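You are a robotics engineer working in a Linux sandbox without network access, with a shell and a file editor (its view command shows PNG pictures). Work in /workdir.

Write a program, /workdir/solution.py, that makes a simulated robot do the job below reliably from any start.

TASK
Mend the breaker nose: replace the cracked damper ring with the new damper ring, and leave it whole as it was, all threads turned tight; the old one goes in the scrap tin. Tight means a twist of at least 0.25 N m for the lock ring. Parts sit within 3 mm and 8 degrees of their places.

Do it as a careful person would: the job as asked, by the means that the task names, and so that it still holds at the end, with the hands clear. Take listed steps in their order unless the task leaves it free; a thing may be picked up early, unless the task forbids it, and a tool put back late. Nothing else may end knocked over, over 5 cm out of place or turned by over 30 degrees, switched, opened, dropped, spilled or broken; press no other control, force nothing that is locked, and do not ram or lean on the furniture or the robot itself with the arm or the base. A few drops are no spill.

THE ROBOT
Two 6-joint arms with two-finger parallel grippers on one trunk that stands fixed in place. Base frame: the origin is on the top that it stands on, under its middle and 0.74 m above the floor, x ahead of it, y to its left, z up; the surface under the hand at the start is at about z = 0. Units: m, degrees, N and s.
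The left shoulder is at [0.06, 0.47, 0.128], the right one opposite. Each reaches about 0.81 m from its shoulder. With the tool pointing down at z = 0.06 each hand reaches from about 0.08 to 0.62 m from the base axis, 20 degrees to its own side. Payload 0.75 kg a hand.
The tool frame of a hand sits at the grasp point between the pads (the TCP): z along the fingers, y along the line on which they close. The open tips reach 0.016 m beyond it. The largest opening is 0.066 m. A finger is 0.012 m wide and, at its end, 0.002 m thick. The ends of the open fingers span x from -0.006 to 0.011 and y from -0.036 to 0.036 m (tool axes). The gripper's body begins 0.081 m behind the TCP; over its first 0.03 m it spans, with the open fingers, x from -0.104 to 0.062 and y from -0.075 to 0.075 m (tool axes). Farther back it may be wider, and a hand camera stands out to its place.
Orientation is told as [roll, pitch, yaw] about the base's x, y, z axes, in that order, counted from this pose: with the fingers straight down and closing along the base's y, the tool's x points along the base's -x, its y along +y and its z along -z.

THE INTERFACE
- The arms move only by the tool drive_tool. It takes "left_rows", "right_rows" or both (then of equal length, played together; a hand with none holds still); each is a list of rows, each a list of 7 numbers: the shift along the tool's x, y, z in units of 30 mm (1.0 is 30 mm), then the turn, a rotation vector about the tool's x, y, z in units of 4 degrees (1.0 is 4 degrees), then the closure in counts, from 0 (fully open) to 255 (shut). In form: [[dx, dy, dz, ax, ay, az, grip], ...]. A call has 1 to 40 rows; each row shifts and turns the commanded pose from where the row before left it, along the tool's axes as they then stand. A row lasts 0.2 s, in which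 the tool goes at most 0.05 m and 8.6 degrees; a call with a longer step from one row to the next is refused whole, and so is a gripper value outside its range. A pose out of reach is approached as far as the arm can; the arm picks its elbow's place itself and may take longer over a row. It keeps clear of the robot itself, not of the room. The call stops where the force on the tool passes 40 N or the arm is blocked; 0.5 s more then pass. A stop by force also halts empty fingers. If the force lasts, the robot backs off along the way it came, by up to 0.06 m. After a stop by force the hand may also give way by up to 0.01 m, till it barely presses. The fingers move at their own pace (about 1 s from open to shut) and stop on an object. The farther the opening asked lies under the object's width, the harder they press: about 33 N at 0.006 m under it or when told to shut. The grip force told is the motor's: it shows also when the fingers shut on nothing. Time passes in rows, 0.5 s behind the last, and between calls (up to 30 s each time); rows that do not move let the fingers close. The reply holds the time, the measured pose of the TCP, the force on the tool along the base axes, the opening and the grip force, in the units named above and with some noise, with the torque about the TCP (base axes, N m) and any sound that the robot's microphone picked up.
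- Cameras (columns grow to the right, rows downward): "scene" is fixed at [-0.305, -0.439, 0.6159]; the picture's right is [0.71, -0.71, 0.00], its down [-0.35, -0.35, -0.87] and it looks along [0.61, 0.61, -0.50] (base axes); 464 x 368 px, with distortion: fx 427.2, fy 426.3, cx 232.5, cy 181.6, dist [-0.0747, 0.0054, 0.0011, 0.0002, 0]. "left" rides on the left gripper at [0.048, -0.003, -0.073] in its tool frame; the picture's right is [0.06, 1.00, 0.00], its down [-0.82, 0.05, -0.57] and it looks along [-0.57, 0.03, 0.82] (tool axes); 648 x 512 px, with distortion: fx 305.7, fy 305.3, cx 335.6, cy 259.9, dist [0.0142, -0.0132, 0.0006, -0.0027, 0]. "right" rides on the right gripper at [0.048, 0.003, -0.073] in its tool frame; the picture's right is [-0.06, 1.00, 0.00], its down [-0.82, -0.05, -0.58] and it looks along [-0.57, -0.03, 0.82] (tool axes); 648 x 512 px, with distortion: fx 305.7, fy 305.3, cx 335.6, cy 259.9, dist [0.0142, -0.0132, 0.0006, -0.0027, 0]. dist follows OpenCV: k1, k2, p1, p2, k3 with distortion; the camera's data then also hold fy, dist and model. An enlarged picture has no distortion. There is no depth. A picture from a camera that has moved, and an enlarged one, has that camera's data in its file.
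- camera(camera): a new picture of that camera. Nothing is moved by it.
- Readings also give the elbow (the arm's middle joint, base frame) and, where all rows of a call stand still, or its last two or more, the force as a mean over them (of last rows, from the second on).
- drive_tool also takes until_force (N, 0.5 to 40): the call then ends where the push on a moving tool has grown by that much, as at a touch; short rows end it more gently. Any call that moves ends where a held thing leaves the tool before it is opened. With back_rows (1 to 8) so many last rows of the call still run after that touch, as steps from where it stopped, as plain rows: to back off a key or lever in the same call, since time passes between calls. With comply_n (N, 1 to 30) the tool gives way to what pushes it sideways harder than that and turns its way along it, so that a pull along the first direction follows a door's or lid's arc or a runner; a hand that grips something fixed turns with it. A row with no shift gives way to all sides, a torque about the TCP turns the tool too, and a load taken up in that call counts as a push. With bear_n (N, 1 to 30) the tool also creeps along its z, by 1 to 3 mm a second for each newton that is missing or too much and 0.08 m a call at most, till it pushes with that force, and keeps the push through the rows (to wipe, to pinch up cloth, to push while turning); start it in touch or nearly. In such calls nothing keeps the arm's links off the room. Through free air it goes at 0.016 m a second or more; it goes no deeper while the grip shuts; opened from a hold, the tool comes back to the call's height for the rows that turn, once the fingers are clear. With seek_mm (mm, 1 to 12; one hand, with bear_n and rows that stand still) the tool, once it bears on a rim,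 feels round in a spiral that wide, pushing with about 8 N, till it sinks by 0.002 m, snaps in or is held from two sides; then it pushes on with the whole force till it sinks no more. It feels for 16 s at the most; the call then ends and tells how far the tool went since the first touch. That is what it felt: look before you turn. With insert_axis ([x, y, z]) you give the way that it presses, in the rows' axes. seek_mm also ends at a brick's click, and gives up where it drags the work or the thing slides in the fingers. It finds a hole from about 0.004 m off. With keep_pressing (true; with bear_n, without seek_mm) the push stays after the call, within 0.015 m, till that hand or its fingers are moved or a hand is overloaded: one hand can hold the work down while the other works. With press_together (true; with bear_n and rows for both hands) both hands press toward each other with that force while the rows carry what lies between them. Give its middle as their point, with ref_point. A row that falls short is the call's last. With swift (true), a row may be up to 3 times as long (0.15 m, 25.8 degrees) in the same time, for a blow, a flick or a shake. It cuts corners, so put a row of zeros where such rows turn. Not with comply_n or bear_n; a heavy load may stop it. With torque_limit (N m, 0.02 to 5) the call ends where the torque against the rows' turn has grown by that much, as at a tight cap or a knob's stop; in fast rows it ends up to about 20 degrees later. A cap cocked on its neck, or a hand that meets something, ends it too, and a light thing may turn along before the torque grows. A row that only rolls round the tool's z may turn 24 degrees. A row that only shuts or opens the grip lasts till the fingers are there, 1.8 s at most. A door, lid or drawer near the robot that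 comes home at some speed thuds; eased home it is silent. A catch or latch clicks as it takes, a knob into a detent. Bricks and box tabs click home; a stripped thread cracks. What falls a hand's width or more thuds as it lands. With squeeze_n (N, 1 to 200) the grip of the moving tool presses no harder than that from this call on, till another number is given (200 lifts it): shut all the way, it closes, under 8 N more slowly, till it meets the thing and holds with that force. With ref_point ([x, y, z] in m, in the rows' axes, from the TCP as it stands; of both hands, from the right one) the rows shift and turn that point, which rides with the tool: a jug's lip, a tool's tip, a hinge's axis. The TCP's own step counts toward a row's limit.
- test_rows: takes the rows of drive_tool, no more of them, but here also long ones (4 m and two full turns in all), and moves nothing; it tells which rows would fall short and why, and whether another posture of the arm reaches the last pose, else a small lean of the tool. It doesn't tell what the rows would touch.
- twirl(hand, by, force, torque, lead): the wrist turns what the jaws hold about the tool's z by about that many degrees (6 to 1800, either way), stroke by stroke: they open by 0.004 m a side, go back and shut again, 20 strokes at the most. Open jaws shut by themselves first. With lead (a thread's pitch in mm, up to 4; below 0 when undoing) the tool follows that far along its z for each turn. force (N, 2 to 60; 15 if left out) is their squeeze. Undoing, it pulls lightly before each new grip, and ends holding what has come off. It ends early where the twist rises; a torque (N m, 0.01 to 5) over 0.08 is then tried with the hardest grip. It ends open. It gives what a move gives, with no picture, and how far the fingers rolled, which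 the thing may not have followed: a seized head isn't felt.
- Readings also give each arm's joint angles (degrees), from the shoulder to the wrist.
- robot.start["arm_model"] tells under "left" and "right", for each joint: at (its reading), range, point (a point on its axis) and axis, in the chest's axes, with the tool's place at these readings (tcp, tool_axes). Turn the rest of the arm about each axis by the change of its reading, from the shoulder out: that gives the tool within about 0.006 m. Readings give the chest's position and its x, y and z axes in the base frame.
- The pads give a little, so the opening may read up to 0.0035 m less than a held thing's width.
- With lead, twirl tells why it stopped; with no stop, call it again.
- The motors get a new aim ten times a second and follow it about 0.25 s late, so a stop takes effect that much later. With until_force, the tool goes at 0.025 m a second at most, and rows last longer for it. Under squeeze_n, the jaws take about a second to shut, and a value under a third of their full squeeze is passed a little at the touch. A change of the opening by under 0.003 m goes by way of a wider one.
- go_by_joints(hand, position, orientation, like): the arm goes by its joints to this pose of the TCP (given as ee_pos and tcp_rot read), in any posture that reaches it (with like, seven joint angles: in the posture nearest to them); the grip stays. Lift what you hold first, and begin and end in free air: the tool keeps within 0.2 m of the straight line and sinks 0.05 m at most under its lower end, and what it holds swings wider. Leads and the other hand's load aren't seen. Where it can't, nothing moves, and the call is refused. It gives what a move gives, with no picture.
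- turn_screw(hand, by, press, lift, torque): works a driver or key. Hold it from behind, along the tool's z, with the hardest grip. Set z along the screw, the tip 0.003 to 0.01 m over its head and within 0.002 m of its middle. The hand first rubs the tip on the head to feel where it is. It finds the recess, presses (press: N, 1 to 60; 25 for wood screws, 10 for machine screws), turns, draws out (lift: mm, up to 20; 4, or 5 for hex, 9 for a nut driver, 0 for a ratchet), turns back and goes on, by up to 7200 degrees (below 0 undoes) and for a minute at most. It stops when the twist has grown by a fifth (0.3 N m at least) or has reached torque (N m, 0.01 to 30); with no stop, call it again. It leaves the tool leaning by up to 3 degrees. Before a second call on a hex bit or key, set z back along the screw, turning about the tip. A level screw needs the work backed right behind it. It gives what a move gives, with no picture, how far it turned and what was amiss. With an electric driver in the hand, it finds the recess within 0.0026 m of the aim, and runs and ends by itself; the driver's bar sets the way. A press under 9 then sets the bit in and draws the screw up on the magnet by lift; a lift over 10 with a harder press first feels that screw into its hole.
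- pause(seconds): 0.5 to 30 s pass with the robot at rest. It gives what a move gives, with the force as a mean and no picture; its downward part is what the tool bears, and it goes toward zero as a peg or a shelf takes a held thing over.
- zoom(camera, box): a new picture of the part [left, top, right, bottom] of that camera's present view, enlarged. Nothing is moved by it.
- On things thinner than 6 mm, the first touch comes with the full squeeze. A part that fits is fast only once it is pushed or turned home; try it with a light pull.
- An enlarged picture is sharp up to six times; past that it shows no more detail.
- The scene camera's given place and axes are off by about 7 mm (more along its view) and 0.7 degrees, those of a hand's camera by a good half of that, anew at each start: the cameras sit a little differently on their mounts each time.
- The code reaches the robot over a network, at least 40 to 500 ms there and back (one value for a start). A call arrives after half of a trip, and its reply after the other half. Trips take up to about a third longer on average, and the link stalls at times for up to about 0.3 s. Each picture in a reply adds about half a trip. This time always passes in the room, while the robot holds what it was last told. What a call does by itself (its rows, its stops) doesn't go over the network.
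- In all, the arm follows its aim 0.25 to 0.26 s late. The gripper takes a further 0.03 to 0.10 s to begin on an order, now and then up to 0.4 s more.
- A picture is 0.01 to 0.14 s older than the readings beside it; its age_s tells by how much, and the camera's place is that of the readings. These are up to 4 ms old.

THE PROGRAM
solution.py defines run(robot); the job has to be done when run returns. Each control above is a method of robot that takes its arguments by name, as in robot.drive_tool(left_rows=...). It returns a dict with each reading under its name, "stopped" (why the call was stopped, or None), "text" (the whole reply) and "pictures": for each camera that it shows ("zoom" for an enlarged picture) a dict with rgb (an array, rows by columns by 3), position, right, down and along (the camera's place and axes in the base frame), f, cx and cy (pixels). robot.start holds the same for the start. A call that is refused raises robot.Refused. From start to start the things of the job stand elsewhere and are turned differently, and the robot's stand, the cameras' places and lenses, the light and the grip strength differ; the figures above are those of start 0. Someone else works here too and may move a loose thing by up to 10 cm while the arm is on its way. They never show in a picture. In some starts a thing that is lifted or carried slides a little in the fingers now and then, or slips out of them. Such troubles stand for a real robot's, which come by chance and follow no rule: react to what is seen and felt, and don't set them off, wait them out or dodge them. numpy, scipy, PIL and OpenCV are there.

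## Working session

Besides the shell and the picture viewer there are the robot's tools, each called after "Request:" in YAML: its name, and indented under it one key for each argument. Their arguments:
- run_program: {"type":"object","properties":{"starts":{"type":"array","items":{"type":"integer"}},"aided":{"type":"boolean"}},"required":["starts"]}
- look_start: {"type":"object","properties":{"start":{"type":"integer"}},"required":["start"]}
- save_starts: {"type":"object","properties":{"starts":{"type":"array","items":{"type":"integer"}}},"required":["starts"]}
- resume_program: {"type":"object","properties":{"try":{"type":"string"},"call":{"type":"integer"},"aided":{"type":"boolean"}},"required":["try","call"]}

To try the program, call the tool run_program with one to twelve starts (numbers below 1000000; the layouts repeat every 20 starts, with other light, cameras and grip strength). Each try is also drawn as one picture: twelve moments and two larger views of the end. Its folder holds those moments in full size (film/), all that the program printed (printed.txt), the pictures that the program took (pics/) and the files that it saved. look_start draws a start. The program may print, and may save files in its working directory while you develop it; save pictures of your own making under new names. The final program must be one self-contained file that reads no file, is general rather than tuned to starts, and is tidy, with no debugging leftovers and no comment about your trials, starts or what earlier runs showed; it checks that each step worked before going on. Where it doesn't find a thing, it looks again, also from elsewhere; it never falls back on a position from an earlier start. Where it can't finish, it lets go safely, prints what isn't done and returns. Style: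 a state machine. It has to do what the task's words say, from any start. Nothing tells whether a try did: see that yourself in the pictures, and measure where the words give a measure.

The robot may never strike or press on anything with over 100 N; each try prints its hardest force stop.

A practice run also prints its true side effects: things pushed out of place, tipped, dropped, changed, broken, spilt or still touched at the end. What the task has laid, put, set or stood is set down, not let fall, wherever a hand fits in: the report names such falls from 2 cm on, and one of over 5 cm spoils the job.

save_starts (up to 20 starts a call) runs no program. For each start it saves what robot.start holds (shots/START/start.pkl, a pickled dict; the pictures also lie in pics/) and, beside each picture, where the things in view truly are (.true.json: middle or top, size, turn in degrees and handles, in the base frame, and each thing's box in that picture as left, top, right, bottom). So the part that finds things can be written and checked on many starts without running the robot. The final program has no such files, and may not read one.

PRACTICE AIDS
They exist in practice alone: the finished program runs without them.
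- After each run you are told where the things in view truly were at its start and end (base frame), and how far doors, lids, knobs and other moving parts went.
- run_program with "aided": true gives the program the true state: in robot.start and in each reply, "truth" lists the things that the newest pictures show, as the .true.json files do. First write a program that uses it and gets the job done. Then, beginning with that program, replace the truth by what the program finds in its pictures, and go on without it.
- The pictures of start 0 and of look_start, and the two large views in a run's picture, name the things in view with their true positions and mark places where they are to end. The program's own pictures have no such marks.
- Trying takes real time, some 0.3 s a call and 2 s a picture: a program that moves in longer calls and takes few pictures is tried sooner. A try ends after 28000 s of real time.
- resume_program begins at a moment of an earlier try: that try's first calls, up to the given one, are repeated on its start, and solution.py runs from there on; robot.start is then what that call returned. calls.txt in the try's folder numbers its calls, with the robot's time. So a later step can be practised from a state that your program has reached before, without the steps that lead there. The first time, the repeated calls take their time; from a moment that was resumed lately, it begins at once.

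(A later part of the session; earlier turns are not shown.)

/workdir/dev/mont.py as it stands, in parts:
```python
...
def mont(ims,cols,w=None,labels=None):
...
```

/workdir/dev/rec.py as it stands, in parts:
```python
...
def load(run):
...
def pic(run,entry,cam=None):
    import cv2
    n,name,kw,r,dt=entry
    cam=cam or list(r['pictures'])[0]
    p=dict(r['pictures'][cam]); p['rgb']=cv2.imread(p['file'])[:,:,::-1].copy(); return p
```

View /workdir/start0/pics/000_scene.png

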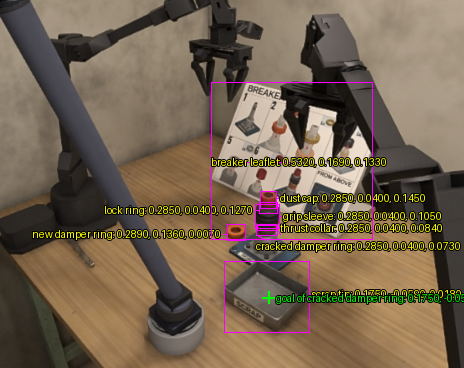

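```bash
cd /workdir && python3 -c "
import pickle,json,glob
for s in range(20):
    T={}
    for f in glob.glob(f'shots/{s}/pics/*.true.json')+glob.glob(f'shots/{s}/*.true.json'):
        d=json.load(open(f))
        for t in (d if isinstance(d,list) else d.get('things',[])): T[t['name']]=t
    if s==0:
        for t in T.values(): print(t)
    def g(n):
        t=T.get(n)
        if not t: return None
        return [round(x,3) for x in (t.get('centre') or t.get('top'))[:2]]+[t.get('turn',t.get('yaw'))]
    st=pickle.load(open(f'shots/{s}/start.pkl','rb'))
    print(s,'nose',g('dust cap'),'ring',g('new damper ring'),'tin',g('scrap tin'),'leaf',[g(n) for n in T if 'leaf' in n],st['left_ee_pos'],st['right_ee_pos'])
"; cat runs/005_start8/calls.txt | head -5; python3 -c "
import pickle;st=pickle.load(open('/workdir/shots/0/start.pkl','rb'));print(st['arm_model']);print(st.keys())"
```

```text
{'name': 'new damper ring', 'centre': [0.289, 0.136, 0.007], 'size': [0.044, 0.044, 0.014], 'yaw': 169.0, 'tilt': 0, 'foot_top_z': [0.0, 0.014], 'box': [278, 65, 317, 110]}
{'name': 'thrust collar', 'centre': [0.285, 0.04, 0.084], 'size': [0.042, 0.042, 0.009], 'yaw': -90.0, 'tilt': 0, 'foot_top_z': [0.08, 0.089]}
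{'name': 'grip sleeve', 'centre': [0.285, 0.04, 0.105], 'size': [0.052, 0.052, 0.032], 'yaw': -90.0, 'tilt': 0, 'foot_top_z': [0.089, 0.121], 'box': [135, 52, 210, 122]}
{'name': 'lock ring', 'centre': [0.285, 0.04, 0.127], 'size': [0.038, 0.038, 0.012], 'yaw': -90.0, 'tilt': 0, 'foot_top_z': [0.121, 0.133], 'box': [140, 62, 187, 116]}
{'name': 'dust cap', 'centre': [0.285, 0.04, 0.145], 'size': [0.034, 0.034, 0.021], 'yaw': -90.0, 'tilt': 0, 'foot_top_z': [0.134, 0.155], 'box': [118, 66, 177, 117]}
{'name': 'cracked damper ring', 'centre': [0.285, 0.04, 0.073], 'size': [0.044, 0.044, 0.014], 'yaw': -90.0, 'tilt': 0, 'foot_top_z': [0.066, 0.08], 'box': [188, 57, 214, 104]}
{'name': 'scrap tin', 'centre': [0.175, -0.059, 0.018], 'size': [0.13, 0.11, 0.035], 'yaw': -86.0, 'tilt': 0, 'foot_top_z': [0.0, 0.035], 'box': [29, -10, 175, 18]}
{'name': 'breaker leaflet', 'centre': [0.532, 0.169, 0.133], 'size': [0.42, 0.193, 0.265], 'yaw': -88.0, 'tilt': 0, 'foot_top_z': [0.0, 0.265], 'box': [130, 203, 508, 460]}
0 nose [0.285, 0.04, -90.0] ring [0.289, 0.136, 169.0] tin [0.175, -0.059, -86.0] leaf [[0.532, 0.169, -88.0]] [0.2947, 0.1975, 0.3392] [0.2827, -0.0668, 0.3061]
1 nose [0.235, -0.01, -90.0] ring [0.219, 0.215, -90.0] tin [0.142, -0.137, -94.0] leaf [[0.487, 0.076, -87.0]] [0.3037, 0.1825, 0.3077] [0.2753, -0.0922, 0.3067]
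2 nose [0.235, 0.04, -90.0] ring [0.277, 0.255, -21.0] tin [0.151, -0.134, -91.0] leaf [[0.469, 0.06, -91.0]] [0.2933, 0.1994, 0.3082] [0.2804, -0.0755, 0.3063]
3 nose [0.235, -0.01, -90.0] ring [0.32, 0.098, 147.0] tin [0.227, -0.168, -110.0] leaf [[0.493, 0.121, -92.0]] [0.2783, 0.0815, 0.3069] [0.265, -0.1183, 0.3075]
4 nose [0.235, -0.01, -90.0] ring [0.266, 0.086, -176.0] tin [0.193, -0.207, -88.0] leaf [[0.496, 0.092, -86.0]] [0.2796, 0.0776, 0.3065] [0.2911, -0.2019, 0.3084]
5 nose [0.285, 0.04, -90.0] ring [0.315, 0.137, 164.0] tin [0.3, -0.105, -92.0] leaf [[0.55, 0.097, -87.0]] [0.2544, 0.1398, 0.337] [0.2679, -0.1119, 0.307]
6 nose [0.285, -0.01, -90.0] ring [0.211, 0.12, -54.0] tin [0.198, -0.217, -79.0] leaf [[0.498, -0.059, -100.0]] [0.2722, 0.1004, 0.307] [0.3115, -0.1698, 0.307]
7 nose [0.185, -0.01, -90.0] ring [0.095, 0.196, -4.0] tin [0.165, -0.257, -96.0] leaf [[0.363, 0.087, -80.0]] [0.2811, 0.0725, 0.307] [0.2954, -0.1962, 0.3077]
8 nose [0.235, -0.01, -90.0] ring [0.306, 0.186, -127.0] tin [0.186, -0.251, -130.0] leaf [[0.502, 0.02, -88.0]] [0.2766, 0.0877, 0.3069] [0.3064, -0.1783, 0.3081]
9 nose [0.235, -0.01, -90.0] ring [0.303, 0.08, -21.0] tin [0.184, -0.189, -127.0] leaf [[0.482, 0.139, -94.0]] [0.2739, 0.0974, 0.3071] [0.2605, -0.1282, 0.3076]
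10 nose [0.335, -0.01, -90.0] ring [0.326, 0.128, 85.0] tin [0.445, -0.183, -61.0] leaf [[0.502, 0.15, -90.0]] [0.2648, 0.1184, 0.308] [0.2602, -0.1293, 0.3335]
11 nose [0.235, -0.01, -90.0] ring [0.071, 0.117, 94.0] tin [0.248, -0.245, -117.0] leaf [[0.507, 0.106, -88.0]] [0.2774, 0.0859, 0.3071] [0.3045, -0.1805, 0.3075]
12 nose [0.285, 0.04, -90.0] ring [0.283, 0.162, 31.0] tin [0.212, -0.148, -92.0] leaf [[0.478, 0.076, -86.0]] [0.2939, 0.1991, 0.3357] [0.2833, -0.0636, 0.3065]
13 nose [0.285, -0.01, -90.0] ring [0.344, 0.128, -21.0] tin [0.319, -0.171, -94.0] leaf [[0.541, -0.001, -85.0]] [0.2675, 0.1127, 0.3073] [0.2561, -0.1356, 0.3079]
14 nose [0.185, 0.04, -90.0] ring [0.247, -0.048, -84.0] tin [0.136, -0.202, -61.0] leaf [[0.428, 0.077, -82.0]] [0.2841, 0.0617, 0.3064] [0.2943, -0.1975, 0.3082]
15 nose [0.235, -0.01, -90.0] ring [0.147, 0.024, 61.0] tin [0.275, -0.226, -90.0] leaf [[0.444, 0.132, -78.0]] [0.282, 0.0701, 0.3069] [0.2875, -0.2079, 0.3083]
16 nose [0.285, 0.04, -90.0] ring [0.295, 0.205, -72.0] tin [0.233, -0.143, -64.0] leaf [[0.491, 0.0, -87.0]] [0.3054, 0.1802, 0.307] [0.2746, -0.0941, 0.3068]
17 nose [0.235, -0.01, -90.0] ring [0.113, 0.086, -110.0] tin [0.182, -0.2, -102.0] leaf [[0.453, 0.078, -81.0]] [0.2841, 0.0618, 0.3061] [0.3001, -0.1884, 0.3078]
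18 nose [0.235, -0.01, -90.0] ring [0.114, -0.018, 36.0] tin [0.174, -0.243, -123.0] leaf [[0.481, 0.038, -85.0]] [0.3969, 0.4695, 0.3053] [0.2734, -0.2259, 0.3083]
19 nose [0.235, -0.01, -90.0] ring [0.212, -0.129, -162.0] tin [0.192, -0.255, -91.0] leaf [[0.432, 0.112, -88.0]] [0.3974, 0.4708, 0.3047] [0.2793, -0.2183, 0.3083]
1 3.4 s drive_tool
2 5.9 s drive_tool
3 6.8 s drive_tool
4 6.9 s camera
5 8.1 s drive_tool
{'left': {'at': [49.31, 4.97, 0.0, 62.07, -0.04, 113.55, 49.19], 'range': [[-175.0, 175.0], [-104.0, 70.0], [0.0, 0.0], [2.0, 178.0], [-175.0, 175.0], [-105.0, 126.0], [-175.0, 175.0]], 'point': [[0.06, 0.47, -0.048], [0.06, 0.47, 0.0], [0.06, 0.47, 0.0], [0.1156, 0.4053, 0.2938], [0.2357, 0.2657, 0.3718], [0.2957, 0.1959, 0.4108], [0.2951, 0.1967, 0.3061]], 'axis': [[0.0, 0.0, -1.0], [0.7582, 0.652, 0.0], [0.0, 0.0, 0.0], [0.7582, 0.652, 0.0], [-0.6003, 0.6981, -0.3902], [0.758, 0.6522, 0.0006], [0.0062, -0.0081, 0.9999]], 'slides': [False, False, False, False, False, False, False], 'tcp': [0.2946, 0.1975, 0.2111], 'tool_axes': [[-1.0, 0.0009, 0.0054], [0.001, 1.0, 0.0081], [-0.0054, 0.0081, -1.0]]}, 'right': {'at': [61.11, 30.31, 0.0, 29.93, 0.05, 120.55, 60.98], 'range': [[-175.0, 175.0], [-104.0, 70.0], [0.0, 0.0], [2.0, 178.0], [-175.0, 175.0], [-105.0, 126.0], [-175.0, 175.0]], 'point': [[0.06, -0.47, -0.048], [0.06, -0.47, 0.0], [0.06, -0.47, 0.0], [0.158, -0.2924, 0.229], [0.2419, -0.1404, 0.3282], [0.2838, -0.0644, 0.3779], [0.2831, -0.0656, 0.2731]], 'axis': [[0.0, 0.0, 1.0], [-0.8755, 0.4832, 0.0], [0.0, 0.0, 0.0], [-0.8755, 0.4832, 0.0], [0.4195, 0.7601, 0.4963], [-0.8757, 0.4828, 0.0008], [-0.0073, -0.0117, -0.9999]], 'slides': [False, False, False, False, False, False, False], 'tcp': [0.2824, -0.0667, 0.1781], 'tool_axes': [[-1.0, -0.0018, 0.0066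], [-0.0019, 0.9999, -0.0117], [-0.0066, -0.0117, -0.9999]]}}
dict_keys(['stopped', 'text', 't', 'left_ee_pos', 'left_tcp_rot', 'left_force', 'left_wrist_torque', 'left_grip_width', 'left_gripper_force', 'left_joint angles', 'left_elbow', 'right_ee_pos', 'right_tcp_rot', 'right_force', 'right_wrist_torque', 'right_grip_width', 'right_gripper_force', 'right_joint angles', 'right_elbow', 'chest position', 'chest axes', 'pictures', 'arm_model'])
```

View /workdir/v/scenes.png

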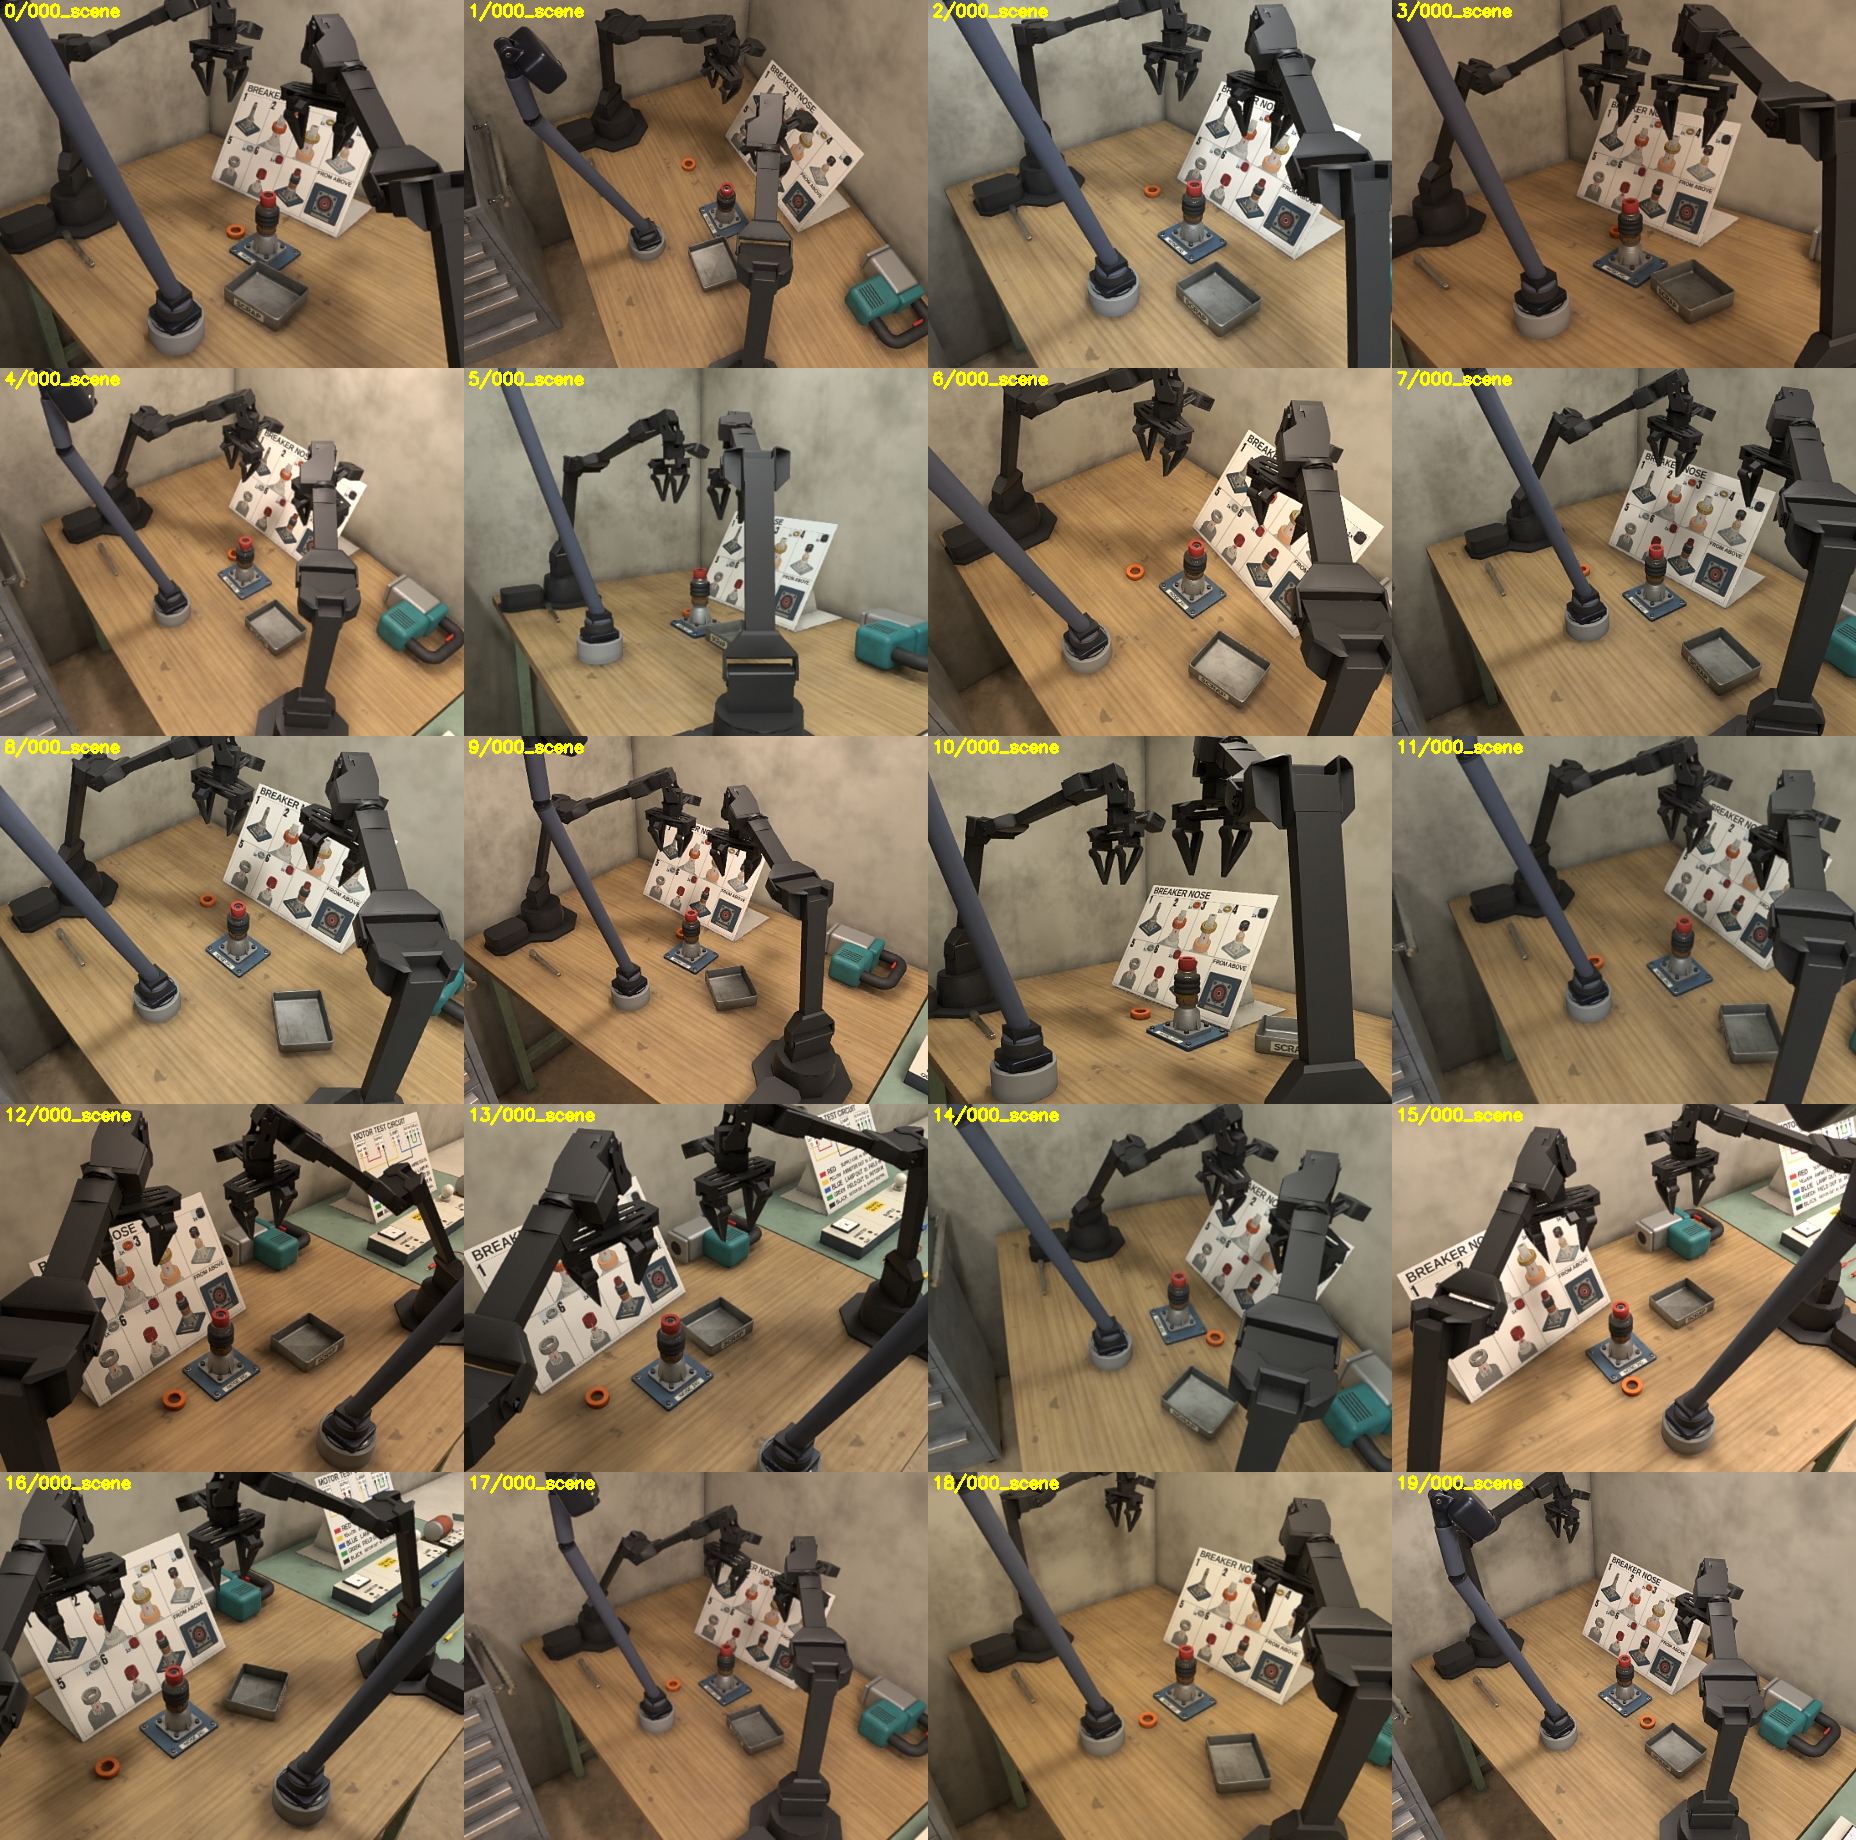

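```bash
cd /workdir && ls runs/004_start8/pics | grep png | head -60 | tr '\n' ' '; cat dev/a4.py; python3 - <<'E'
import sys; sys.path.insert(0,'dev')
from rec import *; from mont import mont; import cv2
run,L=load('runs/004_start8'); ims=[];lab=[]
for a,e in zip(L,L[1:]):
    if 'right_ee_pos' in a[3]: last=a[3]
    if e[3]['pictures'] and len(ims)<12:
        c=e[2]['camera'];ims.append(pic(run,e)['rgb'][:,:,::-1].copy());lab.append(f"{c} {last[c+'_ee_pos']} {last[c+'_tcp_rot'][2]}")
cv2.imwrite('v/a.png',mont(ims,4,480,lab))
print(L[1][3]['text'])
E
```

```text
000_left.png 000_right.png 000_scene.png 004_right.png 006_right.png 008_right.png 009_zoom.png 010_zoom.png 013_right.png 015_right.png 018_right.png 020_right.png 023_right.png 025_right.png 028_right.png 030_right.png 033_right.png 035_right.png 036_zoom.png 037_zoom.png 040_right.png 041_zoom.png 042_zoom.png 044_right.png 045_zoom.png 046_zoom.png 049_right.png 051_right.png 059_right.png 064_right.png 069_right.png 074_right.png 079_right.png 084_right.png 089_right.png 094_right.png 099_right.png 104_right.png 108_right.png 113_right.png 118_right.png 123_right.png 128_left.png 130_left.png 132_left.png 133_zoom.png 134_zoom.png 136_left.png 139_left.png 141_left.png 143_left.png 146_left.png 148_left.png 150_left.png 152_left.png 155_left.png 157_left.png 158_zoom.png 159_zoom.png 162_left.png import sys; sys.path.insert(0,'/workdir/dev')
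from rec import *; from kin0 import *; from vis0 import *
import pickle
from scipy.optimize import least_squares
np.set_printoptions(precision=2,suppress=True,linewidth=200)
S=pickle.load(open('dev/S.pkl','rb'))
# zoom vs full
for a,b in zip(S,S[1:]):
    if b['zoom'] and not a['zoom'] and a['e'][0]%102<10:
        va=View(pic(a['run'],a['e']));vb=View(pic(b['run'],b['e']))
        g=np.mgrid[:512,:648];X=np.stack([(g[1]-vb.c[0])/vb.f[0],(g[0]-vb.c[1])/vb.f[1],1+0*g[0]],-1);m=va.px(X,np.eye(4)).astype('f4')
        w=cv2.remap(va.img,m[...,0],m[...,1],cv2.INTER_CUBIC,borderMode=cv2.BORDER_REPLICATE)
        M=cv2.findTransformECC(w[10:,:,1].copy(),vb.img[10:,:,1].copy(),np.eye(2,3,dtype='f4'),cv2.MOTION_AFFINE)[1]
        print(va.f,vb.f,(M[:,:2]-np.eye(2)).ravel()*1e3,M@[324,256,1]-[324,256])
for rn in sorted({s['run'] for s in S})[::-1]:
  st=load(rn)[1][0][3]
  for side in('right','left'):
    ch=Chain(st,side);ss=[s for s in S if s['run']==rn and s['side']==side and not s['zoom'] and s['q'][0]>.85]
    p=st['pictures'][side];X=np.linalg.inv(T4(ch.R0,ch.p0))@T4(np.array([p['right'],p['down'],p['along']]).T,p['position'])
    for s in ss:
        Tr=s['T0'].copy();Tr[:3,3]+=s['nose'];Tt=s['T'].copy();Tt[:3,3]+=s['nose'];s['Tt']=Tt
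        A=Tr@np.linalg.inv(X);B=Tt@np.linalg.inv(X);q=np.radians(s['r'][side+'_joint angles'])[J6]
        s['qr']=ch.ik(A[:3,3],A[:3,:3],q);s['qt']=ch.ik(B[:3,3],B[:3,:3],q);s['d']=np.r_[(B-A)[:3,3]*1e3,np.degrees(lg(B[:3,:3]@A[:3,:3].T))];s['A']=A
    def res(x):
        o=[]
        for s in ss:
            p,R,J=ch.fk(s['qr']+x[:6]);T=T4(R,p);B=s['Tt']@np.linalg.inv(X@T4(rv(x[9:12]),x[6:9]))
            o.append(np.r_[(B-T)[:3,3]*1e3,np.degrees(lg(B[:3,:3]@R.T))*3])
        return np.array(o).ravel()
    r=least_squares(lambda x:np.r_[res(x),x[:6]*10,x[6:9]*200,x[9:]*100],np.zeros(12),loss='soft_l1',x_scale=1e-3);e=res(r.x).reshape(-1,6)/[1,1,1,3,3,3]
    print(rn,side,'X',X[:3,3]*1e3,'dq',np.degrees(r.x[:6]),'mount',r.x[6:9]*1e3,np.degrees(r.x[9:]),'rms',e.std(0))
    if rn[-1]=='8' and side=='right' or rn[-1]=='0' and side=='left':
        for s,ee in zip(ss,e): print(s['e'][0],np.degrees(s['qr']).round(1),'d',s['d'].round(1),'res',ee)
t: 2.6
left_ee_pos: [0.253, 0.3281, 0.32]
left_tcp_rot: [-0.4, 0.1, 0.2]
left_force: [8.1, -7.2, 8.7]
left_wrist_torque: [-0.12, -0.3, 0.07]
left_grip_width: 0.0658
left_gripper_force: 0.1
left_joint angles: [36.0, -20.0, 0.0, 92.7, 0.4, 107.3, 36.3]
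left_elbow: [0.0207, 0.4986, 0.4294]
right_ee_pos: [0.3064, -0.1782, 0.3082]
right_tcp_rot: [-0.3, 0.4, 0.1]
right_force: [0.2, -1.1, -1.4]
right_wrist_torque: [0.2, -0.1, 0.0]
right_grip_width: 0.0658
right_gripper_force: 0.0
right_joint angles: [49.8, 7.3, 0.0, 65.3, 0.1, 108.0, 49.6]
right_elbow: [0.1235, -0.3965, 0.4168]
left joints allow a turn about the tool's z of: [210.0, -140.0]
chest position: [0.0001, 0.0, 0.128]
chest axes: [[1.0, 0.0, 0.0], [0.0, 1.0, 0.0], [0.0, 0.0, 1.0]]
```

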